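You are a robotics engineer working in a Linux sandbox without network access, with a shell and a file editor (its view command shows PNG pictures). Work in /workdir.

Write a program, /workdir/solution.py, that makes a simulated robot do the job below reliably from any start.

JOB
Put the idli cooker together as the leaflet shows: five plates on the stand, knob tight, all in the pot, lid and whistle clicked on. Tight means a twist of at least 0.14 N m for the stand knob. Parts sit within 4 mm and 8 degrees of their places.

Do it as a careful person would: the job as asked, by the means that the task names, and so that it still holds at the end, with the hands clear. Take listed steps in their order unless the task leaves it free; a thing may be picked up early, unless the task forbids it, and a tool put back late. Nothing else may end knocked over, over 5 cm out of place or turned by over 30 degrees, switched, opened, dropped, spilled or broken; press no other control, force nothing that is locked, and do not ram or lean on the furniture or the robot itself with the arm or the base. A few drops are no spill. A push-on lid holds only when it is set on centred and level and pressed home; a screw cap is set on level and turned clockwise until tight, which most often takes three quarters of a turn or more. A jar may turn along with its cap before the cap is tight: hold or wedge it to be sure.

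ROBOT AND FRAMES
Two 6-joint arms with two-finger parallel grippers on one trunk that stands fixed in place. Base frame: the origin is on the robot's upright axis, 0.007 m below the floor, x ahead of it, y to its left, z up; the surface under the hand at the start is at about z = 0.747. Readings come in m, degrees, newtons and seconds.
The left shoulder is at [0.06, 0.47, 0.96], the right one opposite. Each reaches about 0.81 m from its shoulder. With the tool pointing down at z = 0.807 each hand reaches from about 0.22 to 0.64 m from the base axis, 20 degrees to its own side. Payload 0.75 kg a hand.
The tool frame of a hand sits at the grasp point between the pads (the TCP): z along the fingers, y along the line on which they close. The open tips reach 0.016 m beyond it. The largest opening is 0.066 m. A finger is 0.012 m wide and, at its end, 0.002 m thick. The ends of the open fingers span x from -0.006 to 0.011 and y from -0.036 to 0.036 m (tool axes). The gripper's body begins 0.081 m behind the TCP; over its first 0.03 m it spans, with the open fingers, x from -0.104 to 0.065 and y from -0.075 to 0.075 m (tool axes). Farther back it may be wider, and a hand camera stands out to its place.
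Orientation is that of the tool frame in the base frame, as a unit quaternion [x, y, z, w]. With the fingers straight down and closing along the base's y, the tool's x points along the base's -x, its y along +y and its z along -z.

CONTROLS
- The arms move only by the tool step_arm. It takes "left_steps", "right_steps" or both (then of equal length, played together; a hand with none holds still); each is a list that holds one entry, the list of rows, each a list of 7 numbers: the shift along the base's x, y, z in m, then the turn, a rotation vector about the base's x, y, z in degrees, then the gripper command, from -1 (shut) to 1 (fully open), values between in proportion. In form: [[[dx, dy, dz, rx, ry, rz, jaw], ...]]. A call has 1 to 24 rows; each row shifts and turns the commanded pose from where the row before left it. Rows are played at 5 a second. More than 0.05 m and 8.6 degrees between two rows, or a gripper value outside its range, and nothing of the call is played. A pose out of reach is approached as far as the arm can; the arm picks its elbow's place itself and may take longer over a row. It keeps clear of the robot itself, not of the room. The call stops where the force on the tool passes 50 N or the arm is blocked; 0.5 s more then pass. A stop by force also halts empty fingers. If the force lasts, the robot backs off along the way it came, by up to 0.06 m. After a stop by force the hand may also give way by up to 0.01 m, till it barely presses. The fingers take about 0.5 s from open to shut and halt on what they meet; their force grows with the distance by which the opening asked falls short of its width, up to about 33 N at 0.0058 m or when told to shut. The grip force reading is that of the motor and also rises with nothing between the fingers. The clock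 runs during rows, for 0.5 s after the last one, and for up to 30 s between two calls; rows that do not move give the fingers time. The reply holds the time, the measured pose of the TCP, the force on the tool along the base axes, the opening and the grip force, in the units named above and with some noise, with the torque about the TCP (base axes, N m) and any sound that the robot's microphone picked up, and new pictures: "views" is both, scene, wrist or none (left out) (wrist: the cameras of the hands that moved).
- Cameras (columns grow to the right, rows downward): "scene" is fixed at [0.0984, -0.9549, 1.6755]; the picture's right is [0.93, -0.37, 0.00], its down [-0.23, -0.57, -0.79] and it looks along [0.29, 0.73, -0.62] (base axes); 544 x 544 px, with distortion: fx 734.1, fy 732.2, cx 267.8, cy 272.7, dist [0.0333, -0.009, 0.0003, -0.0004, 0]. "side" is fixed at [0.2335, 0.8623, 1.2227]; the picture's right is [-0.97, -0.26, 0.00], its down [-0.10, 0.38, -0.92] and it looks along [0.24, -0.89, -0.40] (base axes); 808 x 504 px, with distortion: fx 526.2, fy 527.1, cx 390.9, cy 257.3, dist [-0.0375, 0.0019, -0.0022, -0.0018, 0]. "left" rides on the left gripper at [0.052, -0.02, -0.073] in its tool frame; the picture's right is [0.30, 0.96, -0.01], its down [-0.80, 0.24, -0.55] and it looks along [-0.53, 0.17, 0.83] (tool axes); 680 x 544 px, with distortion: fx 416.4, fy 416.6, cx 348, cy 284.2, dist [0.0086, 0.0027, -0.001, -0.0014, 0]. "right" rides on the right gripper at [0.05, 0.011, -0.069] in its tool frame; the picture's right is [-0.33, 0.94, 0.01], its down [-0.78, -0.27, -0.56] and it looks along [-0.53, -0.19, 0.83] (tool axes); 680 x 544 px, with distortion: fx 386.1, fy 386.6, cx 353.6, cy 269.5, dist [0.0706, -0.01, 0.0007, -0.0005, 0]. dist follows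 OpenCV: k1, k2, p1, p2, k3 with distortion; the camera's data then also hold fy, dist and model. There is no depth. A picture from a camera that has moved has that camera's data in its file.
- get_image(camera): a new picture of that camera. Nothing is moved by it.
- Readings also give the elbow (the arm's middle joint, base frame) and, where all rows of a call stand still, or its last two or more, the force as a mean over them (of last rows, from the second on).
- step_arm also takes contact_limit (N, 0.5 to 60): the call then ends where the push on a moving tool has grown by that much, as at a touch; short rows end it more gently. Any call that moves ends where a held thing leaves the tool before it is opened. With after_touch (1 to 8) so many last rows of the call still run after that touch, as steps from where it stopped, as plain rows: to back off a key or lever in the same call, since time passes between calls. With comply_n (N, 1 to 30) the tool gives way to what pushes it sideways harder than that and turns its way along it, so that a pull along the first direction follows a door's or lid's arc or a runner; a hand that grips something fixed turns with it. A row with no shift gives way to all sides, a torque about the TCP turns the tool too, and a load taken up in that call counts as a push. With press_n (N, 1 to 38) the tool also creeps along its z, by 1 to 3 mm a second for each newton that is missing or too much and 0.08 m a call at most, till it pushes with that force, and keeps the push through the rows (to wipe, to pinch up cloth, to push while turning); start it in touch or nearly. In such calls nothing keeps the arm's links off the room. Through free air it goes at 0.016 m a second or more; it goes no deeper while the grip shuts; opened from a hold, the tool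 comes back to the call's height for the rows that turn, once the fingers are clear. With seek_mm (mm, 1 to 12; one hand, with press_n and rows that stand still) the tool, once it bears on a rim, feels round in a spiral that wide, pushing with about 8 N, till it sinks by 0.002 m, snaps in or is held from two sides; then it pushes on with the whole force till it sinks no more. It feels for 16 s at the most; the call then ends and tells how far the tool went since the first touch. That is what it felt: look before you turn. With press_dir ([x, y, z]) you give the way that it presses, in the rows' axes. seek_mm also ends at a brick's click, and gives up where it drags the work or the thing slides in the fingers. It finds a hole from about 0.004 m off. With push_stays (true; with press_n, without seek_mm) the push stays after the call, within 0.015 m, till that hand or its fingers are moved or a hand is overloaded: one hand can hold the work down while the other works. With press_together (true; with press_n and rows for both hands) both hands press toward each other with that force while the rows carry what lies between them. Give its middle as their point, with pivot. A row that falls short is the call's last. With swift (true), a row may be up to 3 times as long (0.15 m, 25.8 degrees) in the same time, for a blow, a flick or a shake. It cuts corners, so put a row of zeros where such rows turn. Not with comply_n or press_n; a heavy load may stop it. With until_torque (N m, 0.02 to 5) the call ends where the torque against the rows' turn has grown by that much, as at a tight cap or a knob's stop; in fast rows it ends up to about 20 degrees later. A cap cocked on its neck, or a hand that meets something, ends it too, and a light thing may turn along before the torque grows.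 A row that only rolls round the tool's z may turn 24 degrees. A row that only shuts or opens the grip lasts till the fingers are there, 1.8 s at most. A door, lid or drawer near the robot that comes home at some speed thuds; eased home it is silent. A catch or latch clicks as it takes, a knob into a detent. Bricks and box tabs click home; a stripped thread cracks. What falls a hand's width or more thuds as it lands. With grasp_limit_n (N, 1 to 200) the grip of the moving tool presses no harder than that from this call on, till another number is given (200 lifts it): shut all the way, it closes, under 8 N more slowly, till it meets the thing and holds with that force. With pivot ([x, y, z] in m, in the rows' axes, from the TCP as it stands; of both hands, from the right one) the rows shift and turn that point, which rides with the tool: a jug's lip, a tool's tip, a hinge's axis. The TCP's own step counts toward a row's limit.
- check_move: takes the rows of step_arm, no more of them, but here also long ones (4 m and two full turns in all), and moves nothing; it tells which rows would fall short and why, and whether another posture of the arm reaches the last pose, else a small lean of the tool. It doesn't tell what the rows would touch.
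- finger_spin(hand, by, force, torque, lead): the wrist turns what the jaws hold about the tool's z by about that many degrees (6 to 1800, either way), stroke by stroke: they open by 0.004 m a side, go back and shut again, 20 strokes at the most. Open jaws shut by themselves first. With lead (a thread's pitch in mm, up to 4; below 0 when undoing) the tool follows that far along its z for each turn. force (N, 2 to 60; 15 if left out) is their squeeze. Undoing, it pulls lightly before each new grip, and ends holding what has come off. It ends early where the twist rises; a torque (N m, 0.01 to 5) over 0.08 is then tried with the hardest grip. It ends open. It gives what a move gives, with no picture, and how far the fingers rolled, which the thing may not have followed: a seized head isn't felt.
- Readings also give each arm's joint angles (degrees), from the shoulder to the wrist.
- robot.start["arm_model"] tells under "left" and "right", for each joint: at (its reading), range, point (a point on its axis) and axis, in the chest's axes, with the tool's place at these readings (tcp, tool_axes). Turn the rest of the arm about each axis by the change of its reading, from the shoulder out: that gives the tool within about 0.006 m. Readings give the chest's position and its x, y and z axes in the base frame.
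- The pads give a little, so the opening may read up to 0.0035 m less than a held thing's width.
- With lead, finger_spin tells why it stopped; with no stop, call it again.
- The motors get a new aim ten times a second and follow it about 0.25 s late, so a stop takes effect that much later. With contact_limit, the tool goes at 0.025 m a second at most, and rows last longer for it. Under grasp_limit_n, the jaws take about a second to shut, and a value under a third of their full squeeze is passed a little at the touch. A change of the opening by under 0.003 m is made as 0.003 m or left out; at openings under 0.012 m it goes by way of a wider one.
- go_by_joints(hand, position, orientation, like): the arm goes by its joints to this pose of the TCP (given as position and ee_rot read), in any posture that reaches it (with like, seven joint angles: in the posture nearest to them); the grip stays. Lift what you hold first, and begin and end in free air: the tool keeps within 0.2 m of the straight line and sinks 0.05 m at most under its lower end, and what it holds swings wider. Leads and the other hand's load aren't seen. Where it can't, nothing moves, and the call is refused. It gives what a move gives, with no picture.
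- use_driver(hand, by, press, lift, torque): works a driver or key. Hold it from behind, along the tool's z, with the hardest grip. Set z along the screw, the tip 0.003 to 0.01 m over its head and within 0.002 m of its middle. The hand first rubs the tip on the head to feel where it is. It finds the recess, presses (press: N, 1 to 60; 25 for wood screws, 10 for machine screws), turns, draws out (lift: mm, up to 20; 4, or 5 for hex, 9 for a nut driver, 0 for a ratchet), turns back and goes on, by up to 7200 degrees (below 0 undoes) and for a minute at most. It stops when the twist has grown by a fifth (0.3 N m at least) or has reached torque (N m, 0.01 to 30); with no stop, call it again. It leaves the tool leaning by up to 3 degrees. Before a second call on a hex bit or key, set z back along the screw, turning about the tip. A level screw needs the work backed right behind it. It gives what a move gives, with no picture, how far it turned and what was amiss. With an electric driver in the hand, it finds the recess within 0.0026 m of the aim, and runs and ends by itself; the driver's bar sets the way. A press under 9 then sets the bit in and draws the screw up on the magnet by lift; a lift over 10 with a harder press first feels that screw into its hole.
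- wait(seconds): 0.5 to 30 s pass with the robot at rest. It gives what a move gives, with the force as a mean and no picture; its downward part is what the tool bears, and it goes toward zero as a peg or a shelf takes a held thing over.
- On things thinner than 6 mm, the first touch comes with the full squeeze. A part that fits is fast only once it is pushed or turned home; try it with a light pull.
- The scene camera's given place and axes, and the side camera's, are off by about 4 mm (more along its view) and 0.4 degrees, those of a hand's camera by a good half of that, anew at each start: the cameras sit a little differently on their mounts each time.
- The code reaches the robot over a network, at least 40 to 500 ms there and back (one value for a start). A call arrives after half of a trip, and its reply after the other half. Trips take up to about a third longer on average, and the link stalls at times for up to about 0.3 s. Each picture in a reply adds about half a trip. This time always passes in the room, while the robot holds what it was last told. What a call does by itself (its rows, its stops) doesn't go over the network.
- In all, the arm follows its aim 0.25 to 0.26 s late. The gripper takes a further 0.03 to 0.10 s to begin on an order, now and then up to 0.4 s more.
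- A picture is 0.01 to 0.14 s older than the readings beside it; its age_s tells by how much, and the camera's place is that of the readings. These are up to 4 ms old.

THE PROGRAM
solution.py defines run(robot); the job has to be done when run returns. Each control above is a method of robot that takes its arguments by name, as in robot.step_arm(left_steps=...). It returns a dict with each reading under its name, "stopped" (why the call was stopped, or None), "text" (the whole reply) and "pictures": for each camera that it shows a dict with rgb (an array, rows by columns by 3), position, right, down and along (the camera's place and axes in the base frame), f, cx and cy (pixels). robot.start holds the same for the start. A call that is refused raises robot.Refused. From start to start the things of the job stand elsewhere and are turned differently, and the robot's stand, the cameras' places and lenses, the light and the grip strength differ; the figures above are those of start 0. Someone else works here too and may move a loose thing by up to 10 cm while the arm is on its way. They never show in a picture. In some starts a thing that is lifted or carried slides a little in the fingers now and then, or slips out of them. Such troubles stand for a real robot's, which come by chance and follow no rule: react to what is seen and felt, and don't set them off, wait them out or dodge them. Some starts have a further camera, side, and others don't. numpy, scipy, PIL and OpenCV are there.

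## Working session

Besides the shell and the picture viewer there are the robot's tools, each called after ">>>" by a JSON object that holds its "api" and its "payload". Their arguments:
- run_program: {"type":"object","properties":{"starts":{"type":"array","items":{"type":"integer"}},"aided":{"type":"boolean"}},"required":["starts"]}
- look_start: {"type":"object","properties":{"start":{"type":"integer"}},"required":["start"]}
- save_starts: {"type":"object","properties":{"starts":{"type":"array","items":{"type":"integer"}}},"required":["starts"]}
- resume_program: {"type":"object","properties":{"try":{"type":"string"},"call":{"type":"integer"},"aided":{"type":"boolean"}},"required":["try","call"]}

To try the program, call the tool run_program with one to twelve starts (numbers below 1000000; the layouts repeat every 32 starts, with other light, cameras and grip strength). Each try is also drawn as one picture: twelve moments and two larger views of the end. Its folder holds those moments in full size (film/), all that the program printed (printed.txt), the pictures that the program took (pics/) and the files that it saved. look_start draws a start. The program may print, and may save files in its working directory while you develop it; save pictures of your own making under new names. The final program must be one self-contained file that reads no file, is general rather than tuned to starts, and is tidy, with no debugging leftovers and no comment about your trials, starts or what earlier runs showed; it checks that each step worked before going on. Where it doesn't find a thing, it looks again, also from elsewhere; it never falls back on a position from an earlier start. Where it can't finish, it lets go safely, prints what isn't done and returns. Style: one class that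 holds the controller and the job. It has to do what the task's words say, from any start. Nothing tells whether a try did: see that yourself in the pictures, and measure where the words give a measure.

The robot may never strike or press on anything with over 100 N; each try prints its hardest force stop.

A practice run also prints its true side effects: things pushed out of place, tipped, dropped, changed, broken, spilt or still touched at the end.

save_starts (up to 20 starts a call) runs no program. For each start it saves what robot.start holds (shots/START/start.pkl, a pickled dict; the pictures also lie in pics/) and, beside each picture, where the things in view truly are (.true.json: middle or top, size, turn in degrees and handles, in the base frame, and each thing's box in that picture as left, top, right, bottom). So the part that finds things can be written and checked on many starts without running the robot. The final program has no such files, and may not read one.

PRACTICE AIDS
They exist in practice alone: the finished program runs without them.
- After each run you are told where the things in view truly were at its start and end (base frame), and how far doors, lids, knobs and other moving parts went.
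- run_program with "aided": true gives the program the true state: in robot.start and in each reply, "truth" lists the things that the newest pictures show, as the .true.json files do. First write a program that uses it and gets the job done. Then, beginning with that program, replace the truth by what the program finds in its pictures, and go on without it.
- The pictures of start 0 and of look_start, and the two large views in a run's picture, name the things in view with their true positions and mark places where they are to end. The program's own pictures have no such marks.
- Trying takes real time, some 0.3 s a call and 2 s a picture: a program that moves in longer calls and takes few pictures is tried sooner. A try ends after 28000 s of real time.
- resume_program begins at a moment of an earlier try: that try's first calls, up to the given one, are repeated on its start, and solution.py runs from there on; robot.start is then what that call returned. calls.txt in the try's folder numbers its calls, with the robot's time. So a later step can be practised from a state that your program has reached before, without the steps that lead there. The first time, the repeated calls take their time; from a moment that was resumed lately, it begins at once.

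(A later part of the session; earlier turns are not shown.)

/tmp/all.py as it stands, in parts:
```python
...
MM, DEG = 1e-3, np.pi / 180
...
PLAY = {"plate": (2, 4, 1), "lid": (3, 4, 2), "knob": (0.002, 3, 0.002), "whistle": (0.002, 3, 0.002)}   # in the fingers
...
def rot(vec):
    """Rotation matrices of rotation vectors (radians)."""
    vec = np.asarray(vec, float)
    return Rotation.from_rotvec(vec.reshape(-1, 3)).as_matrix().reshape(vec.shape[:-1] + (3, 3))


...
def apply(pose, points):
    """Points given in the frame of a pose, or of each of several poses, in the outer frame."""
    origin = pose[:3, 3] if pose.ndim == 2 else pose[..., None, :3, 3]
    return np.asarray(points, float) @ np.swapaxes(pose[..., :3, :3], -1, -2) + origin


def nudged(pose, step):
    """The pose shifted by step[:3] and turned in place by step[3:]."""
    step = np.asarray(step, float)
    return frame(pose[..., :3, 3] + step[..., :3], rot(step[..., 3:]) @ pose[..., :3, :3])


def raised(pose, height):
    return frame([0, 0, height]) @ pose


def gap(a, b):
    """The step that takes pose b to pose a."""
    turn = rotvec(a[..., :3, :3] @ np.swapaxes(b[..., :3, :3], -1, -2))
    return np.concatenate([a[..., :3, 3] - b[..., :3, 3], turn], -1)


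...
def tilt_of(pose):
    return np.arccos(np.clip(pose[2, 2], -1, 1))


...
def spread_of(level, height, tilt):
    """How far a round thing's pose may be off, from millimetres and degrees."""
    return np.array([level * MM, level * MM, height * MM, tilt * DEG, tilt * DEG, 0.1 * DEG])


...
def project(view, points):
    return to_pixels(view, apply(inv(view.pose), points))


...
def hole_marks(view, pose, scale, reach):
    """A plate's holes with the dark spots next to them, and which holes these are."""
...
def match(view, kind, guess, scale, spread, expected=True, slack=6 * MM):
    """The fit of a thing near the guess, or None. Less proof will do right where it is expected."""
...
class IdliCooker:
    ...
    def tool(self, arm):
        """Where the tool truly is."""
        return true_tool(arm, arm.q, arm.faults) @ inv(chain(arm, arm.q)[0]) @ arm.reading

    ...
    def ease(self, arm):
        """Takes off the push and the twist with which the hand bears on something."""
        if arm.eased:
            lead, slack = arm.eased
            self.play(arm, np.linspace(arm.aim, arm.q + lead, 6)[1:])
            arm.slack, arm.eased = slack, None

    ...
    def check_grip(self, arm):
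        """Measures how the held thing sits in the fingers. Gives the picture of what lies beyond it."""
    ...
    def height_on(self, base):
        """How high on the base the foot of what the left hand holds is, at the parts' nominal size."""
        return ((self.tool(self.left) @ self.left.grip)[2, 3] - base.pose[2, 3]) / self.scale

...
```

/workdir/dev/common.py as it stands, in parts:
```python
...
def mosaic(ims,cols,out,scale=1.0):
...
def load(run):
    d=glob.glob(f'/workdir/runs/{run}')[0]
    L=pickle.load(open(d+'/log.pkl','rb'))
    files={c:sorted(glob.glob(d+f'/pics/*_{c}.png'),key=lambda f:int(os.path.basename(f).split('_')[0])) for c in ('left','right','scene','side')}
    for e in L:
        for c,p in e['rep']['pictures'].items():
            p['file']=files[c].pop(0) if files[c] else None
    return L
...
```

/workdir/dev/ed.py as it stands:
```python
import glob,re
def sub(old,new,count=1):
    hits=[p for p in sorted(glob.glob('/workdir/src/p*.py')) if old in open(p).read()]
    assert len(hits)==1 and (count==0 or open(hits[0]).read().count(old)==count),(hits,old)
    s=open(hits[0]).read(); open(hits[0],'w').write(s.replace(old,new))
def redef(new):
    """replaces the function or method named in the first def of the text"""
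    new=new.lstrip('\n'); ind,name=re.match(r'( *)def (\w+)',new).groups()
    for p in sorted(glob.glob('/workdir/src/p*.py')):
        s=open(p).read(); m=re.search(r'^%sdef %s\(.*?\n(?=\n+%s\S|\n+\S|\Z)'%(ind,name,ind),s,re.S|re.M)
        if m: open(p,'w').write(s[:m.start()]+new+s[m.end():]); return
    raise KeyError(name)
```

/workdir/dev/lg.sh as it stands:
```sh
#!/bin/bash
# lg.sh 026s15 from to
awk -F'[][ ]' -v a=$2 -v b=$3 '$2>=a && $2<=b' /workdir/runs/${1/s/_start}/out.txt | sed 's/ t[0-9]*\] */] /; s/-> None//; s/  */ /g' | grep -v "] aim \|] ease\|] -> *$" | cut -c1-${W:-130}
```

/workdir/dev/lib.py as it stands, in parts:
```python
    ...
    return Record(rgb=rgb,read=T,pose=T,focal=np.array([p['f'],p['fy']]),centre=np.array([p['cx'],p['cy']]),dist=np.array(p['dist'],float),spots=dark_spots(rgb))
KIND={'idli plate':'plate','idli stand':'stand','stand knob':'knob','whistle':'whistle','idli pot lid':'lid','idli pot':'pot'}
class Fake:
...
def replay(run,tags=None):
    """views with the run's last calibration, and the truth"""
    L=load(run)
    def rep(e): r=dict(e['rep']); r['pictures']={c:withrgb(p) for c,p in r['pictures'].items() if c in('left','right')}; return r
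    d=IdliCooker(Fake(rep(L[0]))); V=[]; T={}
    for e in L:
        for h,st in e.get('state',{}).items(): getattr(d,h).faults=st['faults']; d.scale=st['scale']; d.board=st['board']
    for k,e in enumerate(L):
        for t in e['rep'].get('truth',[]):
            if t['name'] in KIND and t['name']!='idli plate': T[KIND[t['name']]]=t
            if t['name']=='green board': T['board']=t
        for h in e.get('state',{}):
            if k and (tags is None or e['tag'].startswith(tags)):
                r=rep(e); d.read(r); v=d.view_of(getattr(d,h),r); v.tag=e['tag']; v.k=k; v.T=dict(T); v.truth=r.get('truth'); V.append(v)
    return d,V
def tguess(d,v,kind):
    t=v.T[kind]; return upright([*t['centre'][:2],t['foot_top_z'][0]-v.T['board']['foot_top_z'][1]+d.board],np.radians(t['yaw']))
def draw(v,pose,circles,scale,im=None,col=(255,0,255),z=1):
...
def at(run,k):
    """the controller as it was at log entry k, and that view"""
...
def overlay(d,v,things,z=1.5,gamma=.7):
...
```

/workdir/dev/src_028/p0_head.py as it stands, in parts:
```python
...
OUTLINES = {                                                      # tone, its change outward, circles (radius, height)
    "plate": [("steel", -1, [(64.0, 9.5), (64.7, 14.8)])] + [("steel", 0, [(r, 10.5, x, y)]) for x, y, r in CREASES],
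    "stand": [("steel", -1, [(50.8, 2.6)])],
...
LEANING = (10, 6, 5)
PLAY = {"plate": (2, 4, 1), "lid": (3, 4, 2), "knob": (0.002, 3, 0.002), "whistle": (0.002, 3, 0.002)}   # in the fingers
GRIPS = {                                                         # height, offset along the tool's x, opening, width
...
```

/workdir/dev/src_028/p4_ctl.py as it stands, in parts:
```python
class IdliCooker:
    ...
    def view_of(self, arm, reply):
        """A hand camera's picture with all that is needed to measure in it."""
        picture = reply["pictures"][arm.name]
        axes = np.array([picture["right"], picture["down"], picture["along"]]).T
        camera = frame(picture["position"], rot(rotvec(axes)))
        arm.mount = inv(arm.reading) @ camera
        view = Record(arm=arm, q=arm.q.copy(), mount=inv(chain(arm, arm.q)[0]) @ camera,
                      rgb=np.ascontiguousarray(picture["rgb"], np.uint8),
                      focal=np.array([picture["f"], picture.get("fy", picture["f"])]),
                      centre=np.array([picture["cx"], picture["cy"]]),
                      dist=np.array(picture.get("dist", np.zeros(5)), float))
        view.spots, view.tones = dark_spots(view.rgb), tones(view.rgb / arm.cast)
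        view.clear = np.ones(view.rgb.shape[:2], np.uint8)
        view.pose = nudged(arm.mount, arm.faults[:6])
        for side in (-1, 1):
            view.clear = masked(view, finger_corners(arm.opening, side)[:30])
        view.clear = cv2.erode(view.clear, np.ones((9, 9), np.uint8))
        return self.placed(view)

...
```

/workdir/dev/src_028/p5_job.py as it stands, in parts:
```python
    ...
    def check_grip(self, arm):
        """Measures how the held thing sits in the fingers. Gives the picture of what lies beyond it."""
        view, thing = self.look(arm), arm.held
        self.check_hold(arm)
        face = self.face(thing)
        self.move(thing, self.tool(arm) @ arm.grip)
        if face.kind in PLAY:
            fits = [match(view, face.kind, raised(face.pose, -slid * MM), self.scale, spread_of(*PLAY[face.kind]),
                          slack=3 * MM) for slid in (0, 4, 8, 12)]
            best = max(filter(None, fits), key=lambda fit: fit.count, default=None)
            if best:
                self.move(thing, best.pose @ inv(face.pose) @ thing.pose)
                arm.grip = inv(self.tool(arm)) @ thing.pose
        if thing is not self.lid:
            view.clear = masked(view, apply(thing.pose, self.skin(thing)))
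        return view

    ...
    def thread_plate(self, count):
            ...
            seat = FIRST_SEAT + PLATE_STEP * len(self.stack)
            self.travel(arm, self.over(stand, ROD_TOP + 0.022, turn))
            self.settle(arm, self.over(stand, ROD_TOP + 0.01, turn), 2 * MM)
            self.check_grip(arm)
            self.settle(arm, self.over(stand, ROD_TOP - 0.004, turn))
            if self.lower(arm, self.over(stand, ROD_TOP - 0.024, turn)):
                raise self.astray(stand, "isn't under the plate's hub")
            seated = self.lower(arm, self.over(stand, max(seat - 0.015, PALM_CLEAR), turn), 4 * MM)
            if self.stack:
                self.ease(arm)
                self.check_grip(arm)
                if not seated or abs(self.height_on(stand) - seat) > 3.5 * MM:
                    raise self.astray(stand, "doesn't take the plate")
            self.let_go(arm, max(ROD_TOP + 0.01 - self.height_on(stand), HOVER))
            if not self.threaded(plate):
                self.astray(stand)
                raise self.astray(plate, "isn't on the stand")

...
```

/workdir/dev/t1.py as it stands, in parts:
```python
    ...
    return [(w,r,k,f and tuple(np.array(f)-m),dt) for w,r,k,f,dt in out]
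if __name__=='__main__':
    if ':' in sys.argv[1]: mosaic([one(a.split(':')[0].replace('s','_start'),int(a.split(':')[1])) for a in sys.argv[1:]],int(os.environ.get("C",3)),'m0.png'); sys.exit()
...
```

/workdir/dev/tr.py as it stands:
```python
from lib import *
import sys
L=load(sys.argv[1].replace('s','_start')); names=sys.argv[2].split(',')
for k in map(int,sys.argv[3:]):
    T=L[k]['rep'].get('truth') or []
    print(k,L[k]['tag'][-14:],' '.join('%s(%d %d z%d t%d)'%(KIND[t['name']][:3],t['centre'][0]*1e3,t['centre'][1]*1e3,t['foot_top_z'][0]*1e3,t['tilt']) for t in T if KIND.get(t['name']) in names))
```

View /workdir/dev/m0.png

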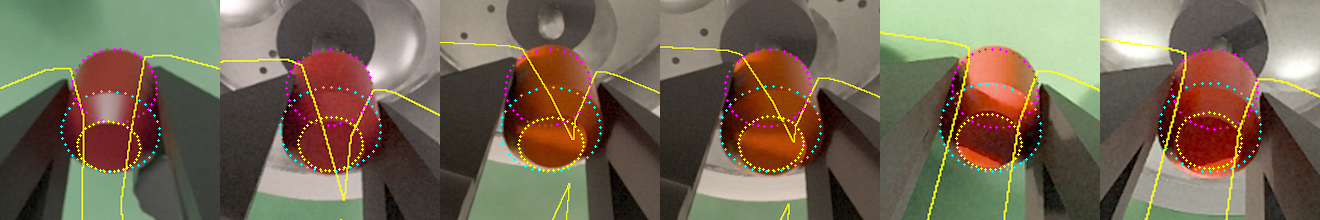

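```bash
cd /workdir/dev; cat sv.py; sed -n '/^def at(/,$p' lib.py; Z=.62 python3 sv.py 028s21:242:held 028s21:475:held 028s21:621:held; sed -n '/^def dark_spots/,/^def handle_scores/p' ../src/p2_vis.py
```

```text
from lib import *
import sys
ims=[]
z=float(os.environ.get('Z',.72))
for a in sys.argv[1:]:
    run,k,*names=a.split(':'); run=run.replace('s','_start'); d,v=at(run,int(k)); th=[]
    if v.arm.held:
        d.move(v.arm.held,d.tool(v.arm)@v.arm.grip)
        if 'held' not in names: d.check_grip(v.arm)
    for n in names:
        t=d.face(v.arm.held) if n=='held' else d.stack[-1] if n=='top' else next(t for t in d.things if t.name.replace(' ','')==n)
        f=match(v,t.kind,t.pose,d.scale,spread_of(*LOOSENESS[t.kind])); print(a,n,(t.pose[:3,3]*1e3).round(1),fs(f)); th.append((t.kind,t.pose))
    ims.append(overlay(d,v,th,z))
mosaic(ims,min(len(ims),int(os.environ.get('C',3))),'m0.png')
def at(run,k):
    """the controller as it was at log entry k, and that view"""
    if run not in _L: _L.clear(); _L[run]=load(run+'*' if '_' not in run else run)
    L=_L[run]
    def rep(e): r=dict(e['rep']); r['pictures']={c:withrgb(p) for c,p in r['pictures'].items() if c in('left','right')}; return r
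    if 'arm_model' in L[0]['rep'] and len([c for c in L[0]['rep']['pictures'] if c in('left','right')])==2: d=IdliCooker(Fake(rep(L[0])))
    else: d=IdliCooker.__new__(IdliCooker)
    cps=sorted((int(f[:-4].split('_')[-1]),f) for f in glob.glob('/workdir/runs/%s/cp_*'%(run+'*' if '_' not in run else run)))
    cps=[f for n,f in cps if n<=k]
    if cps: d.__dict__.update(pickle.load(open(cps[-1],'rb')))
    e=L[k]; (h,st),=e['state'].items(); arm=getattr(d,h)
    arm.faults=st['faults']; d.scale=st['scale']; d.board=st['board']; d.outline=st['outline']
    for t in d.things: t.pose=st['things'][t.name]
    arm.held=next((t for t in d.things if t.name==st['held']),None); arm.grip=st['grip']; arm.width=0
    r=rep(e); d.read(r); v=d.view_of(arm,r); v.k=k; v.truth=r.get('truth'); d.look=lambda a:v
    return d,v
def overlay(d,v,things,z=1.5,gamma=.7):
    im=(255*(v.rgb/255.)**gamma).astype(np.uint8); im=cv2.resize(im,None,fx=z,fy=z,interpolation=cv2.INTER_CUBIC)
    for c in cv2.findContours(cv2.resize(v.clear,None,fx=z,fy=z),cv2.RETR_LIST,cv2.CHAIN_APPROX_NONE)[0]: cv2.polylines(im,[c],True,(255,255,0),1)
    for x,y,s in v.spots: cv2.circle(im,(int((x+.5)*z),int((y+.5)*z)),int(s*z*2),(0,255,255),1)
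    for kind,pose in things:
        for _,_,c in OUTLINES[kind]: draw(v,pose,c,d.scale,im,z=z)
        if kind=='plate':
            for p in project(v,apply(pose,d.scale*HOLES)): cv2.drawMarker(im,(int((p[0]+.5)*z),int((p[1]+.5)*z)),(255,0,0),cv2.MARKER_CROSS,9)
    return im
def fs(f): return f and '<%.1f %.1f %.1f y%.0f t%.1f> n%d sh%.2f'%(*(f.pose[:3,3]*1e3),yaw_of(f.pose)/DEG,tilt_of(f.pose)/DEG,f.count,f.share)
028s21:242:held held [563.5 350.9 900. ] <563.1 350.5 898.6 y-7 t3.5> n32 sh0.41
028s21:475:held held [564.4 350.8 799.3] None
028s21:621:held held [564.8 349.6 820.5] <567.3 349.3 820.4 y126 t3.9> n28 sh0.32
def dark_spots(rgb):
    """Column, row and size of each small dark spot on a lighter ground."""
    grey = rgb.astype(np.float32).mean(2)
    logs = np.log(grey + 12)
    sizes = (1.2, 1.7, 2.4, 3.4, 4.8, 6.8, 9.6)
    layers = []
    for size in sizes:
        soft = cv2.GaussianBlur(logs, (0, 0), size)
        xx, yy = cv2.Sobel(soft, -1, 2, 0, ksize=1), cv2.Sobel(soft, -1, 0, 2, ksize=1)
        xy = cv2.Sobel(soft, -1, 1, 1, ksize=3) / 4
        layers.append(size * size * ((xx + yy) / 2 - np.hypot((xx - yy) / 2, xy)))
    layers = np.array(layers)
    spots = []
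    for layer, y, x in zip(*np.nonzero((layers == maximum_filter(layers, (3, 5, 5))) & (layers > 0.04))):
        size = sizes[layer]
        r = int(size * 2.2 + 1.5)
        if not (r <= x < grey.shape[1] - r and r <= y < grey.shape[0] - r):
            continue
        patch = grey[y - r:y + r + 1, x - r:x + r + 1]
        dy, dx = np.mgrid[-r:r + 1, -r:r + 1]
        reach = np.hypot(dx, dy)
        around = patch[(reach > r - 1) & (reach <= r + 0.3)]
        low, high = patch[reach <= size + 0.5].min(), np.median(around)
        if high < max(30, low + 5) or around.min() < low + 0.35 * (high - low):
            continue
        weight = np.clip((around.min() - patch) / (around.min() - low) - 0.25, 0, 0.5) * (reach <= r)
        spot = [x + np.average(dx, weights=weight), y + np.average(dy, weights=weight), size]
        if all(np.hypot(spot[0] - other[0], spot[1] - other[1]) > other[2] or size > 2.5 * other[2] for other in spots):
            spots.append(spot)
    return np.array(spots).reshape(-1, 3)


def fit_pose(view, pose, points, pixels, normals, guess, spread, scale, noise, soft):
    """Robustly moves a pose till its model points meet the pixels along the normals.

    Gives the pose, the misses in pixels and the information matrix of the fit."""
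    steps = np.vstack([np.zeros(6), np.eye(6) * 1e-6])
    back = inv(view.pose)
    for _ in range(6):
        seen = to_pixels(view, apply(back @ nudged(pose, steps), scale * points))
        misses = ((seen - pixels) * normals).sum(-1)
        slopes = (misses[1:] - misses[0]) / 1e-6
        weighted = slopes / (1 + (misses[0] / soft) ** 2) / noise**2
        info, last = weighted @ slopes.T, pose
        pull = weighted @ misses[0] + gap(pose, guess) / spread**2
        pose = nudged(pose, -np.linalg.solve(info + np.diag(spread**-2.0), pull))
    return last, misses[0], info


def hole_marks(view, pose, scale, reach):
    """A plate's holes with the dark spots next to them, and which holes these are."""
    places = apply(pose, scale * HOLES)
    density = view.focal[0] / np.maximum(apply(inv(view.pose), places)[:, 2], 0.02)
    spots = np.vstack([view.spots, [0, 0, 0]])
    miss = norm(project(view, places)[:, None] - spots[:, :2], axis=2)
    size = np.maximum(HOLE_SIZES * density, 1.2)[:, None]
    miss[(spots[:, 2] > 2.1 * size) | (spots[:, 2] < 0.35 * size)] = np.inf
    hit = np.nonzero(miss.min(1) < np.maximum(reach * density, min(1.5, reach / (0.5 * MM))))[0]
    pixels = spots[miss.argmin(1)[hit], :2]
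    return [np.repeat(HOLES[hit], 2, 0), np.repeat(pixels, 2, 0), np.tile(np.eye(2), (len(hit), 1))], hit


def match_holes(view, guess, scale, spread):
    """Fits a plate by its holes alone."""
    pose = guess
    for reach in (3.5 * MM, 2.5 * MM, 1.2 * MM):
        marks, hit = hole_marks(view, pose, scale, reach)
        if len(hit) < 4:
            return None
        density = view.focal[0] / norm(pose[:3, 3] - view.pose[:3, 3])
        pose, misses, info = fit_pose(view, pose, *marks, guess, spread, scale, SPOT_NOISE, reach * density / 2)
    return Record(pose=pose, info=info, holes=hole_marks(view, pose, scale, 0.35 * MM)[1], miss=misses.std())


def find_plates(view, floor, scale):
    """All plates in a picture, starting from their rows of three holes."""
    if len(view.spots) < 6:
        return []
    spots = on_level(view, view.spots[:, :2], floor + FACE)
    spots = spots[(norm(spots - view.pose[:3, 3], axis=1) < 0.5) & (spots[:, 0] < 0.8), :2]
    if len(spots) < 6:
        return []
    tree, guesses = cKDTree(spots), []
    for i, j in tree.query_pairs(24 * MM):
        middle, along = (spots[i] + spots[j]) / 2, spots[j] - spots[i]
        if norm(along) < 14 * MM or tree.query(middle)[0] > 1.3 * MM:
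            continue
        for out in (along, -along):
            centre = middle - out * 41.8 / 18.2
            for row in (120 * DEG, 240 * DEG):
                pose = upright([*centre, floor], np.arctan2(out[1], out[0]) - row)
                size = norm(along) / (18.2 * MM)
                near, which = tree.query(apply(pose, size * HOLES[:8])[:, :2])
                if len(set(which[near < 14 * MM])) >= 5:
                    eye = view.pose[:3, 3]
                    pose[:3, 3] = eye + (pose[:3, 3] + [0, 0, FACE] - eye) * scale / size - [0, 0, FACE]
                    guesses.append((np.minimum(near, 10 * MM).sum(), pose, np.r_[out, 0] / norm(out)))
    spread = np.r_[np.full(3, 0.03), np.full(3, 0.25)]
    plates = []
    for _, pose, along in sorted(guesses, key=lambda g: g[0])[:40]:
        if any(apart(pose, p.pose) < 0.1 and len(p.holes) >= 8 for p in plates):
            continue
        across, pivot = np.cross([0, 0, 1], along), pose[:3, 3] + [0, 0, FACE] + along * 41.8 * MM * scale
        leans = np.array([a * along + b * across for a in LEANS for b in LEANS])
        tries = frame(pivot, rot(leans)) @ frame(-pivot) @ pose
        near = cKDTree(view.spots[:, :2]).query(project(view, apply(tries, scale * HOLES)))[0]
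        plate = match_holes(view, tries[np.minimum(near, 8).sum(1).argmin()], scale, spread)
        if plate and len(plate.holes) >= 7 and tilt_of(plate.pose) < 30 * DEG:
            plates.append(plate)
    kept = []
    for plate in sorted(plates, key=lambda p: p.miss - len(p.holes)):
        if all(apart(plate.pose, other.pose) > 0.06 for other in kept):
            kept.append(plate)
    return kept


def colour_cast(rgb):
    """The camera's tint, from the lightest things in its picture that aren't burnt out."""
    colours = rgb[rgb.max(2) < 250] + 1.0
    light = colours[colours.min(1) >= np.percentile(colours.min(1), 80)]
    return np.median(light / light.mean(1, keepdims=True), axis=0)


def tones(rgb):
    """Channels in which steel, anything but black plastic, the whistle and the board stand out."""
    r, g, b = np.moveaxis(np.log(cv2.GaussianBlur(rgb.astype(np.float32), (0, 0), 0.8) + 25), 2, 0)
    return {"steel": np.minimum(r, np.minimum(g, b)), "light": np.maximum(r, g) + 1.5 * abs(g - r),
            "red": r - np.maximum(g, b), "green": g - np.maximum(r, (r + b) / 2)}


def sample(image, pixels):
    pixels = np.asarray(pixels, np.float32)
    return cv2.remap(image, pixels[..., 0], pixels[..., 1], cv2.INTER_LINEAR)


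def outline_marks(view, pose, outlines, scale, reach):
    """Points on a round thing's outlines with the edge pixels next to them and their normals,
    and how many of its points are in sight."""
    marks, in_sight = [], 0
    for tone, sign, circles in outlines:
        spokes = np.vstack([circle(radius * MM, z * MM, 90 if sign else 40) for radius, z, *_ in circles])
        points = spokes + np.r_[circles[0][2:] or (0, 0), 0] * MM
        pixels = project(view, apply(pose, scale * points))
        normals = project(view, apply(pose, scale * (points + np.cross([0, 0, 0.01], spokes)))) - pixels
        normals = normals[:, ::-1] * [-1, 1] / (norm(normals, axis=1)[:, None] + 1e-9)
        span = np.clip(reach * view.focal[0] / norm(apply(pose, scale * points) - view.pose[:3, 3], axis=1), 2.5, 40)
        lines = pixels[:, None] + (np.linspace(-1, 1, 41) * span[:, None])[..., None] * normals[:, None]
        keep = sample(view.clear, lines).all(1)
        if len(circles) > 1:
            keep &= np.isin(np.arange(len(points)), cv2.convexHull(pixels.astype(np.float32), returnPoints=False))
        values = sample(view.tones[tone], lines)
        slopes = (values[:, 2:] - values[:, :-2]) * 10 / span[:, None]
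        slopes = sign * slopes if sign else 2 * np.maximum(abs(slopes) - gaussian_filter(abs(slopes), (0, 0.025 / reach)), 0)
        best = (slopes * np.hanning(79)[20:-20])[:, 1:-1].argmax(1) + 1
        a, b, c = (slopes[np.arange(len(best)), best + k] for k in (-1, 0, 1))
        offset = (best - 19 + np.clip((a - c) / np.minimum(2 * (a + c - 2 * b), -1e-9), -1, 1)) * span / 20
        found = keep & (b > 0.025) & (b >= np.maximum(a, c))
        marks.append((points[found], (pixels + offset[:, None] * normals)[found], normals[found]))
        in_sight += keep.sum()
    return [np.vstack(column) for column in zip(*marks)], in_sight


def cup_guess(view, guess, scale):
    """The pose of a plate near the guess at which its wall and cups lie best on the picture's edges."""
    cells = np.dstack([*np.mgrid[-80:81, -80:81] * MM, np.full((161, 161), FACE)])
    pixels = project(view, apply(guess, scale * cells))
    flat = sample(view.tones["steel"], pixels)
    slope = cv2.Sobel(flat, -1, 0, 1) + 1j * cv2.Sobel(flat, -1, 1, 0)
    slope -= gaussian_filter(slope, 1.5)
    grain = gaussian_filter(slope**2 / (abs(slope) ** 2 + 0.01) * sample(view.clear, pixels), 0.8)
    spokes = np.exp(1j * np.arange(0, 360, 15) * DEG)
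    x, y, turns = np.mgrid[-12:13:1.5, -12:13:1.5, -60 * DEG:60 * DEG:2.5 * DEG].reshape(3, -1, 1, 1)
    turned = np.exp(1j * turns) * (CREASES[:, :2] @ [[1], [1j]] + CREASES[:, 2:] * spokes)
    met = grain[np.int32(turned.real + x + 80.5), np.int32(turned.imag + y + 80.5)]
    best = np.argmax(((met @ spokes**-2).sum(1) * np.exp(-2j * turns.ravel())).real)
    return guess @ upright(np.array([x.flat[best], y.flat[best], 0]) * MM * scale, turns.flat[best])


def refine(view, kind, pose, guess, scale, spread, slack):
    """Moves a thing's pose onto the edges near its outlines, looking ever closer to them."""
    guess = guess @ upright([0, 0, 0], yaw_of(inv(guess) @ pose))
    for reach in (slack, max(0.6 * slack, 2.5 * MM), 2.2 * MM, 1.2 * MM):
        marks, in_sight = outline_marks(view, pose, OUTLINES[kind], scale, reach)
        if len(marks[0]) < 12:
            return None
        density = view.focal[0] / norm(apply(pose, scale * marks[0]) - view.pose[:3, 3], axis=1).mean()
        pose, misses, info = fit_pose(view, pose, *marks, guess, spread, scale, EDGE_NOISE, max(0.4, reach * density / 4))
    count = np.sum(abs(misses) < max(0.7, 0.4 * MM * density))
    return Record(pose=pose, info=info, count=count, share=count / in_sight)


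def match(view, kind, guess, scale, spread, expected=True, slack=6 * MM):
    """The fit of a thing near the guess, or None. Less proof will do right where it is expected."""
    starts = [guess]
    if kind == "plate":
        slack, spread = 3.5 * MM, np.r_[spread[:5], 1]
        starts += [cup_guess(view, raised(guess, height * MM), scale) for height in (0, -3.5, 3.5)]
        starts += [fit.pose for start in starts if (fit := match_holes(view, start, scale, spread))]
    fits = [refine(view, kind, start, guess, scale, spread, slack) for start in starts]
    fit = max(filter(None, fits), key=lambda fit: fit.count, default=None)
    proof = 0.6 if fit and expected and apart(fit.pose, guess) < 3 * MM else 1
    if not fit or fit.share < proof * LEAST_SHARE[kind] or fit.count < proof * 36:
        return None
    if kind == "plate":
        thirds = fit.pose @ upright([0, 0, 0], np.array([0, 120, 240]) * DEG)
        fit.pose = max(thirds, key=lambda pose: len(hole_marks(view, pose, scale, 1.2 * MM)[1]))
    return fit


def handle_scores(view, pose, scale):
```

View /workdir/dev/m0.png

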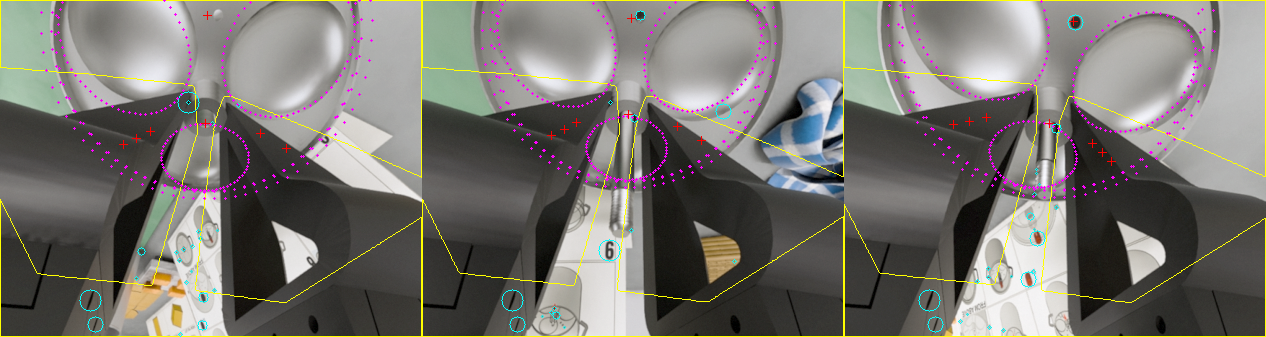

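```bash
cd /workdir/dev; cat > t7.py <<'E'
from lib import *
import sys
from multiprocessing import Pool
def one(run):
    run=run.replace('s','_start'); L=load(run); out=[]; ks=[k for k,e in enumerate(L) if e['tag'].endswith('check_grip') and 'state' in e and 'plate' in str(list(e['state'].values())[0]['held'])]
    first=None
    for k in ks:
        d,v=at(run,k); a=v.arm; t=a.held
        if L[k-1]['tag'].endswith('ease') and first is not None: a.grip=first
        g0=a.grip.copy(); d.check_grip(a); first=a.grip.copy()
        B=[x for x in L[0]['rep']['truth'] if x['name']=='green board'][0]['foot_top_z'][1]
        P=min((p for p in v.truth if p['name']=='idli plate'),key=lambda p:norm(np.array(p['centre'])-apply(t.pose,[0,0,.015])))
        dz=(apply(t.pose,[0,0,.01515*d.scale])[2]-d.board-P['centre'][2]+B)*1e3; dt=tilt_of(t.pose)/DEG-P['tilt']
        out.append('-' if np.allclose(g0,a.grip) and abs(dz)<2 else '.' if abs(dz)<2 and abs(dt)<1.8 else ' %d:%s%.1f/%.1f '%(k,'N' if np.allclose(g0,a.grip) else '',dz,dt))
    tip=project(v,apply(d.tool(a),[[0,0,.016]]))[0] if ks else 0
    return run[2:].replace('_start','s')+' row%d '%tip[1]+''.join(out)
if __name__=='__main__':
    with Pool(2) as p: print('\n'.join(p.map(one,sys.argv[1:],1)))
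E
time python3 t7.py 028s{21,8,11,13,19,20,24,25} 026s{9,10,12,14,15,16,17,18}
```

```text
8s21 row184 .. 242:-3.3/3.7  266:-3.7/-1.2  270:3.0/-3.6 ... 408:-6.4/0.9  412:-4.8/2.4  456:-7.0/0.4  475:-6.4/0.5  479:N-7.1/-0.3 ... 621:N-5.5/1.2  625:-9.7/0.4  670:-1.3/3.0 ...
8s8 row235  99:-1.5/1.9 ........
8s11 row237 .. 295:-4.3/2.7 .......
8s13 row255 .........
8s19 row204 .........
8s20 row258 .........
8s24 row228 .........
8s25 row245 ..........
6s9 row234 .........
6s10 row204 .........
6s12 row273 ..........
6s14 row232 .........
6s15 row245 .........
6s16 row253 .........
6s17 row238 ..... 318:-5.7/1.1 ...
6s18 row215 .........
real	1m33.266s
user	2m47.539s
sys	0m7.502s
```

```bash
cd /workdir/dev; cat > t8.py <<'E'
from lib import *
import sys
ims=[]
for a_ in sys.argv[1:]:
    run,k=a_.split(':'); run=run.replace('s','_start'); d,v=at(run,int(k)); a=v.arm; t=a.held; t.pose=d.tool(a)@a.grip
    B=[x for x in load(run)[0]['rep']['truth'] if x['name']=='green board'][0]['foot_top_z'][1]
    P=min((p for p in v.truth if p['name']=='idli plate'),key=lambda p:norm(np.array(p['centre'])-apply(t.pose,[0,0,.015])))
    dz=lambda p:(apply(p,[0,0,.01515*d.scale])[2]-d.board-P['centre'][2]+B)*1e3
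    s='%s pre %.1f:'%(a_,dz(t.pose))
    for slid in(0,4,8,12):
        f=match(v,'plate',raised(t.pose,-slid*MM),d.scale,spread_of(*PLAY['plate']),slack=3*MM)
        s+=' | dz%.1f t%.1f n%d sh%.2f h%d'%(dz(f.pose),tilt_of(f.pose)/DEG,f.count,f.share,len(hole_marks(v,f.pose,d.scale,.6*MM)[1])) if f else ' | -'
    print(s); d.check_grip(a); ims.append(overlay(d,v,[('plate',t.pose)],.95)[:290])
mosaic(ims,2,'m0.png')
E
python3 t8.py 028s21:456 028s21:408 028s11:295 026s17:318
```

```text
028s21:456 pre 3.5: | - | dz0.3 t2.4 n25 sh0.31 h0 | dz-7.0 t0.4 n28 sh0.34 h0 | -
028s21:408 pre -4.3: | - | dz-6.4 t0.9 n27 sh0.33 h0 | dz-5.6 t0.2 n27 sh0.33 h0 | -
028s11:295 pre -1.5: | dz-4.0 t1.6 n52 sh0.46 h0 | dz-4.1 t2.2 n50 sh0.45 h0 | dz-4.3 t2.7 n57 sh0.51 h0 | -
026s17:318 pre 0.5: | dz0.8 t0.9 n45 sh0.48 h1 | dz-5.6 t1.2 n45 sh0.45 h0 | dz-5.7 t1.1 n48 sh0.48 h0 | dz-5.5 t1.4 n44 sh0.43 h0
```

View /workdir/dev/m0.png

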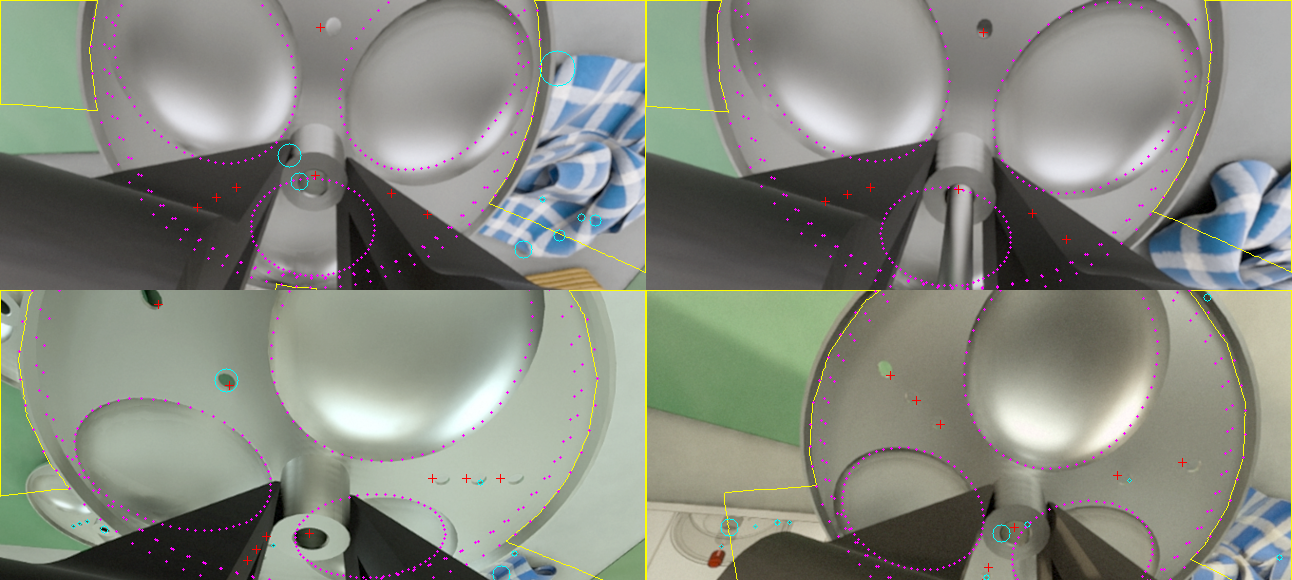

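```bash
cd /workdir/dev; cat t1.py | head -30; cat > e_tmp.py <<'E'
from ed import *
sub('''"plate": [("steel", -1, [(64.0, 9.5), (64.7, 14.8)])]''','''"plate": [("steel", 0, [(64.0, 9.5), (64.7, 14.8)])]''')
sub("90 if sign else 40)","90 if sign else 60)")
E
python3 e_tmp.py; python3 t8.py 028s21:456 028s21:408 028s11:295 026s17:318; python3 t7.py 028s{21,8,11,19} 026s{10,17,18,12}
```

```text
# plate fits in the job's pictures against the truth
from lib import *
import sys,time
def one(run,only=None):
    L=load(run); out=[]
    for k,e in enumerate(L):
        if only and k!=only: continue
        if not e.get('state') or k==0 or e['tag'].startswith('survey') or 'search' in e['tag']: continue
        (h,st),=e['state'].items()
        if st['held'] in('pot','whistle'): continue
        P=[(n,p) for n,p in st['things'].items() if n.startswith('plate')]
        if not(st['held'] or '').startswith(('plate','stand')) and min(apart(p,st['tool']) for n,p in P)>.02: continue
        d,v=at(run,k); a=v.arm; sp=LOOSENESS['plate']; what='free'
        if a.held and a.held.kind in('plate','stand'):
            top=max([p for p in d.plates if apart(p.pose,a.held.pose)<.01],key=lambda p:p.pose[2,3]); g=d.tool(a)@a.grip@inv(a.held.pose)@top.pose; sp=PLAY['plate']; what='held '+a.held.kind
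        else:
            g=max([p for n,p in P if apart(p,st['tool'])<.02],key=lambda p:p[2,3]); what='stack' if g[2,3]>d.board+.008 else 'free'
            if what=='stack': g=upright(g[:3,3],yaw_of(g))
            if a.held: d.check_grip(a); what+=' under '+a.held.kind
            elif 'stroke' in e['tag']: what='stroke'
        t0=time.time(); f=max(filter(None,[match(v,'plate',raised(g,h*MM),d.scale,spread_of(*sp)) for h in ((0,-4,-8,4) if 'held' in what else (0,))]),key=lambda f:f.count,default=None); dt=time.time()-t0
        if only: print(run,k,what,e['tag'],fs(f)); return overlay(d,v,[('plate',f.pose if f else g)],float(os.environ.get("Z",.72)))
        T=[t for t in v.truth if t['name']=='idli plate']
        if not T: continue
        t=min(T,key=lambda t:norm(np.array(t['centre'])-[0,0,.015]-(f.pose if f else g)[:3,3]))
        if what=='held plate' and os.environ.get('V'): print(run[-2:],k,'%.1f/%.1f'%(t['tilt'],tilt_of(g)/DEG),end='; ')
        out.append((what,run,k,f and (f.count,f.share,wrap(yaw_of(f.pose)/DEG-t['yaw']+90,120),tilt_of(f.pose)/DEG-t['tilt'],*(apply(f.pose,[0,0,.0152*d.scale])-t['centre'])*1e3),dt))
    if not out: return []
    m=np.median([o[3] for o in out if o[3]],0)*[0,0,1,0,1,1,1]
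    return [(w,r,k,f and tuple(np.array(f)-m),dt) for w,r,k,f,dt in out]
028s21:456 pre 3.5: | - | dz1.4 t2.3 n47 sh0.46 h0 | - | -
028s21:408 pre -4.3: | - | - | - | -
028s11:295 pre -1.5: | dz-1.2 t0.3 n75 sh0.55 h1 | dz-1.7 t1.6 n74 sh0.53 h1 | dz-3.7 t1.3 n61 sh0.44 h1 | -
026s17:318 pre 0.5: | dz0.3 t1.6 n71 sh0.61 h0 | dz0.6 t0.5 n70 sh0.61 h1 | dz-3.9 t1.2 n63 sh0.52 h0 | dz-5.0 t0.7 n47 sh0.37 h0
8s21 row184 .. 242:0.6/4.0  266:0.8/3.1 .... 408:-2.3/1.8  412:-6.4/0.4  456:1.4/2.3 . 479:-4.2/1.8 .. 600:3.9/2.1  621:1.1/2.8  625:N-5.9/-0.8 . 686:-0.1/4.0 ..
8s8 row235 .........
8s11 row237 ..........
8s19 row204 ..... 335:-0.5/1.9  357:0.1/2.3 ..
6s10 row204 .........
6s17 row238 .........
6s18 row215  101:-1.8/2.1 ... 247:-0.6/2.4 ....
6s12 row273 ..........
```

```bash
cd /workdir/dev; sed -i 's/\.95)\[:290\]/.95)[:250]/' t8.py; python3 t8.py 028s21:242 028s21:456 028s21:600 028s21:686; grep -o "scale [0-9.]* board [0-9.]*" ../runs/028_start21/out.txt; python3 -c "
from lib import *
print([t['size'] for t in load('028_start21')[0]['rep']['truth'] if t['name'] in('idli pot','idli plate')][:2])"
```

```text
028s21:242 pre 5.1: | dz0.5 t3.9 n44 sh0.43 h0 | dz2.5 t3.8 n42 sh0.41 h0 | dz0.6 t4.0 n49 sh0.48 h0 | dz-3.4 t4.1 n42 sh0.39 h0
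028s21:456 pre 3.5: | - | dz1.4 t2.3 n47 sh0.46 h0 | - | -
028s21:600 pre -0.4: | dz3.9 t3.1 n60 sh0.58 h0 | - | - | dz-6.4 t3.0 n37 sh0.32 h0
028s21:686 pre -1.5: | dz-1.1 t1.2 n61 sh0.54 h2 | dz-1.1 t1.3 n60 sh0.54 h2 | dz-2.8 t2.9 n59 sh0.50 h0 | -
scale 0.9963 board 0.7561
[[0.197, 0.145, 0.151], [0.129, 0.129, 0.03]]
```

View /workdir/dev/m0.png

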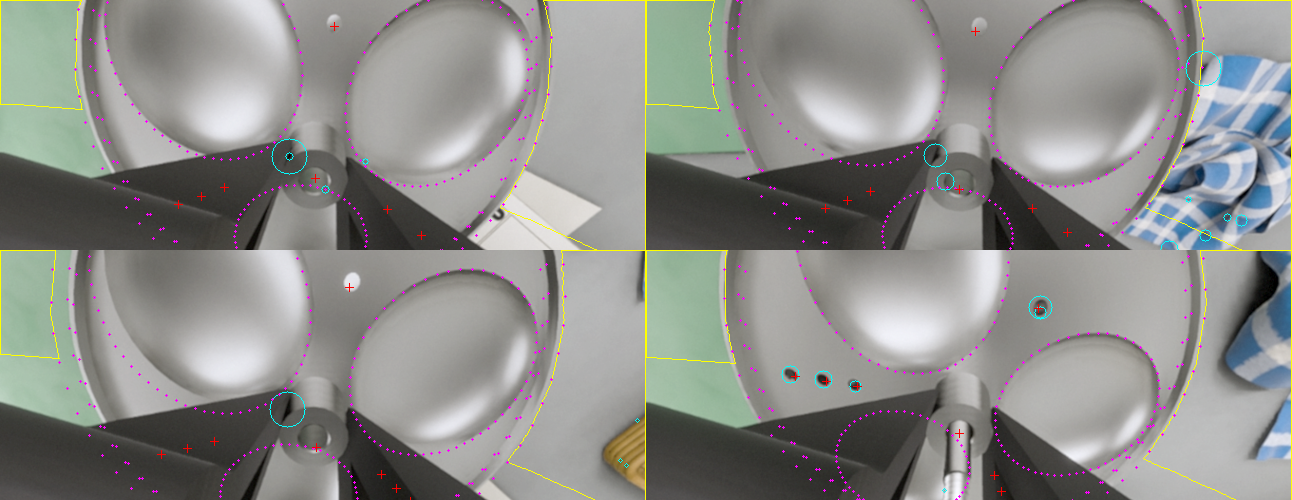

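```bash
cd /workdir/dev; cat > e_tmp.py <<'E'
from ed import *
redef('''def spread_of(level, height, tilt, pinch=1.0):
    """How far a round thing's pose may be off, from millimetres and degrees; less across fingers that pinch it."""
    return np.array([level * MM, pinch * level * MM, height * MM, pinch * tilt * DEG, tilt * DEG, 0.1 * DEG])
''')
sub('''    back = inv(view.pose)
    for _ in range(6):''','''    back, axes = inv(view.pose), np.kron(np.eye(2), rot([0, 0, view.heading]))
    prior = axes / spread**2 @ axes.T
    for _ in range(6):''')
sub('''        pull = weighted @ misses[0] + gap(pose, guess) / spread**2
        pose = nudged(pose, -np.linalg.solve(info + np.diag(spread**-2.0), pull))''','''        pose = nudged(pose, -np.linalg.solve(info + prior, weighted @ misses[0] + prior @ gap(pose, guess)))''')
sub('''                      rgb=np.ascontiguousarray''','''                      heading=np.arctan2(-arm.reading[0, 1], arm.reading[1, 1]),
                      rgb=np.ascontiguousarray''')
sub('''PLAY = {"plate": (2, 4, 1), "lid": (3, 4, 2), "knob": (0.002, 3, 0.002), "whistle": (0.002, 3, 0.002)}   # in the fingers''',
'''PLAY = {"plate": (2, 4, 0.7, 0.2), "lid": (3, 4, 2, 0.3),                                   # in the fingers
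        "knob": (0.002, 3, 0.002), "whistle": (0.002, 3, 0.002)}''')
sub('''            if self.stack:
                self.ease(arm)
                self.check_grip(arm)
                if not seated or abs(self.height_on(stand) - seat) > 3.5 * MM:
''','''            if self.stack and self.height_on(stand) < seat - 3.5 * MM:
                self.ease(arm)
                self.check_grip(arm)
                if not seated or self.height_on(stand) < seat - 7 * MM:
''')
sub("for slid in (0, 4, 8, 12)]","for slid in (0, -4, 4, 8, 12)]")
E
python3 e_tmp.py; python3 t7.py 028s{21,8,11,19,13,20} 026s{10,17,18,12}; tail -12 t1.py
```

```text
8s21 row184 .. 242:0.6/3.1  266:-0.1/3.9  270:3.4/-3.7 ..... 456:6.2/0.3 ........ 686:1.1/3.1 ..
8s8 row235 .........
8s11 row237 ..........
8s19 row204 .........
8s13 row255 .........
8s20 row258 .........
6s10 row204 .........
6s17 row238 .........
6s18 row215 .........
6s12 row273 ..........
    m=np.median([o[3] for o in out if o[3]],0)*[0,0,1,0,1,1,1]
    return [(w,r,k,f and tuple(np.array(f)-m),dt) for w,r,k,f,dt in out]
if __name__=='__main__':
    if ':' in sys.argv[1]: mosaic([one(a.split(':')[0].replace('s','_start'),int(a.split(':')[1])) for a in sys.argv[1:]],int(os.environ.get("C",3)),'m0.png'); sys.exit()
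    from multiprocessing import Pool
    runs=[os.path.basename(r) for a in sys.argv[1:] for r in sorted(glob.glob('/workdir/runs/%s*'%a))]
    R=sum(Pool(2).map(one,runs,1),[])
    for w in sorted({r[0] for r in R}):
        X=np.array([r[3] for r in R if r[0]==w and r[3]])
        print(w,len(X),'n>=%d share %s'%(X[:,0].min(),np.percentile(X[:,1],[0,10,50])),'rms',np.sqrt((X[:,2:]**2).mean(0)),'max',abs(X[:,2:]).max(0),'FAIL',['%s:%d'%(r[1].replace('_start','s'),r[2]) for r in R if r[0]==w and not r[3]][:6],
          'BAD',['%s:%d'%(r[1].replace('_start','s'),r[2]) for r in R if r[0]==w and r[3] and (abs(np.array(r[3][2:]))>[2.5,1.5,2.5,2.5,2.5]).any()][:6])
    print('time',np.mean([r[4] for r in R]))
```

```bash
cd /workdir/dev; cat > e_tmp.py <<'E'
from ed import *
sub("for slid in (0, -4, 4, 8, 12)]","for slid in (0, 4, 8, 12)]")
E
python3 e_tmp.py; timeout 550 python3 t1.py 028_start2 028_start1 | cut -c1-330
```

```text
free 51 n>=70 share [0.54 0.58 0.64] rms [0.31 0.28 0.95 0.7  0.26] max [0.98 0.86 2.63 2.16 0.66] FAIL [] BAD ['028s11:237', '028s11:271', '028s13:168']
held plate 78 n>=39 share [0.4  0.49 0.63] rms [0.79 0.8  0.92 0.51 1.01] max [3.34 3.74 3.61 1.49 6.11] FAIL [] BAD ['028s21:242', '028s21:266', '028s21:270', '028s21:456', '028s21:475', '028s11:128']
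held stand 22 n>=73 share [0.51 0.52 0.6 ] rms [0.31 0.43 0.67 0.59 0.33] max [0.65 0.86 1.85 1.55 0.61] FAIL [] BAD []
stack 80 n>=31 share [0.36 0.51 0.59] rms [0.36 0.65 0.81 0.6  0.56] max [1.72 2.34 3.1  2.33 1.98] FAIL ['028s24:174', '028s25:337', '028s11:146', '028s11:191'] BAD ['028s21:564', '028s21:690', '028s21:1143', '028s25:468', '028s11:158', '028s13:117']
stack under knob 14 n>=75 share [0.6  0.64 0.71] rms [0.37 0.91 0.41 0.45 0.5 ] max [0.64 1.85 0.84 0.95 0.96] FAIL [] BAD ['028s21:776', '028s19:435']
stack under lid 10 n>=66 share [0.49 0.51 0.59] rms [0.25 0.18 0.59 0.5  0.34] max [0.4  0.34 1.21 1.08 0.7 ] FAIL [] BAD []
stroke 57 n>=106 share [0.53 0.55 0.59] rms [0.35 0.49 0.35 0.38 0.46] max [0.87 1.2  0.73 0.83 1.1 ] FAIL [] BAD []
time 0.3211259193058255
```

```bash
cd /workdir/dev; ./lg.sh 028s11 640 790 | grep "plan_\|bring\|sight.*pot\|RAISE" | cut -c1-125 | head -24; ./lg.sh 028s11 858 892 | cut -c1-120; python3 tr.py 028s11 pot,stand,lid,whistle 675 733 880 890
```

```text
[675] plan_shift stand None -> (inf) 
[675] bring pot 0.02
[675] plan_shift pot None -> (3.792 <49.7 54.0 144.0 y135 t0.0> <440.0 -30.0 745.5 y-135 t0.0> right) 
[679] sight view679 pot -> True <507.5 -280.7 745.5 y-123 t0.0>
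[708] sight view708 pot -> True <440.9 -30.6 745.5 y-135 t0.0>
[708] plan_shift pot None -> (1.351 <20.1 -70.5 144.7 y15 t10.0> <380.0 190.0 745.5 y-75 t0.0> left) 
[715] sight view715 pot -> True <441.1 -30.0 745.8 y-135 t0.0>
[733] RAISE travel left <317.6 151.5 917.6 y-60 t10.0> : there is no free way for the hand
[734] RAISE travel left <450.3 121.0 917.6 y105 t10.0> : there is no free way for the hand
[756] sight view756 pot -> True <447.6 -33.7 745.4 y-131 t0.0>
[763] bring_pot 
[763] bring pot 0.02
[763] plan_shift pot None -> (1.866 <50.0 -53.7 145.1 y45 t30.0> <380.0 200.0 745.5 y-90 t0.0> left) 
[767] sight view767 pot -> True <447.8 -33.7 745.9 y-131 t0.0>
[863] lower left <381.3 201.1 889.3 y-16 t0.2> 0.0016 -> True at <383.0 200.5 897.0 y-16 t0.6> F12.7 T0.13 w25.8
[870] settle left <381.3 201.1 905.7 y-16 t0.2> at <381.4 201.4 904.9 y-15 t0.3> F-1.8 T-0.05 w25.8
[878] lower left <381.3 201.1 889.3 y-16 t0.2> 0.0016 -> True at <382.6 200.0 897.0 y-16 t0.6> F13.6 T0.05 w25.8
[882] settle left <381.3 201.1 905.7 y-16 t0.2> at <381.0 201.4 906.0 y-16 t0.0> F-9.1 T-0.02 w25.8
[885] lower left <381.3 201.1 889.3 y-16 t0.2> 0.0016 -> True at <381.9 201.0 904.2 y-16 t0.3> F1.6 T-0.01 w25.8
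[885] let_go left
[890] RAISE fill_pot : the stand is off the pot's middle
[891] review 
675 shift/put_down pot(515 -276 z744 t0) sta(571 285 z744 t0) lid(337 -284 z744 t0) whi(329 -25 z744 t0)
733 ing/shift/take pot(449 -26 z768 t2) sta(571 285 z744 t0) lid(337 -284 z744 t0) whi(329 -25 z744 t0)
880 ill_pot/settle pot(384 204 z744 t0) sta(381 206 z750 t1) lid(338 -284 z744 t0) whi(330 -25 z744 t0)
890 fill_pot pot(384 204 z744 t0) sta(387 204 z748 t0) lid(338 -284 z744 t0) whi(330 -25 z744 t0)
```

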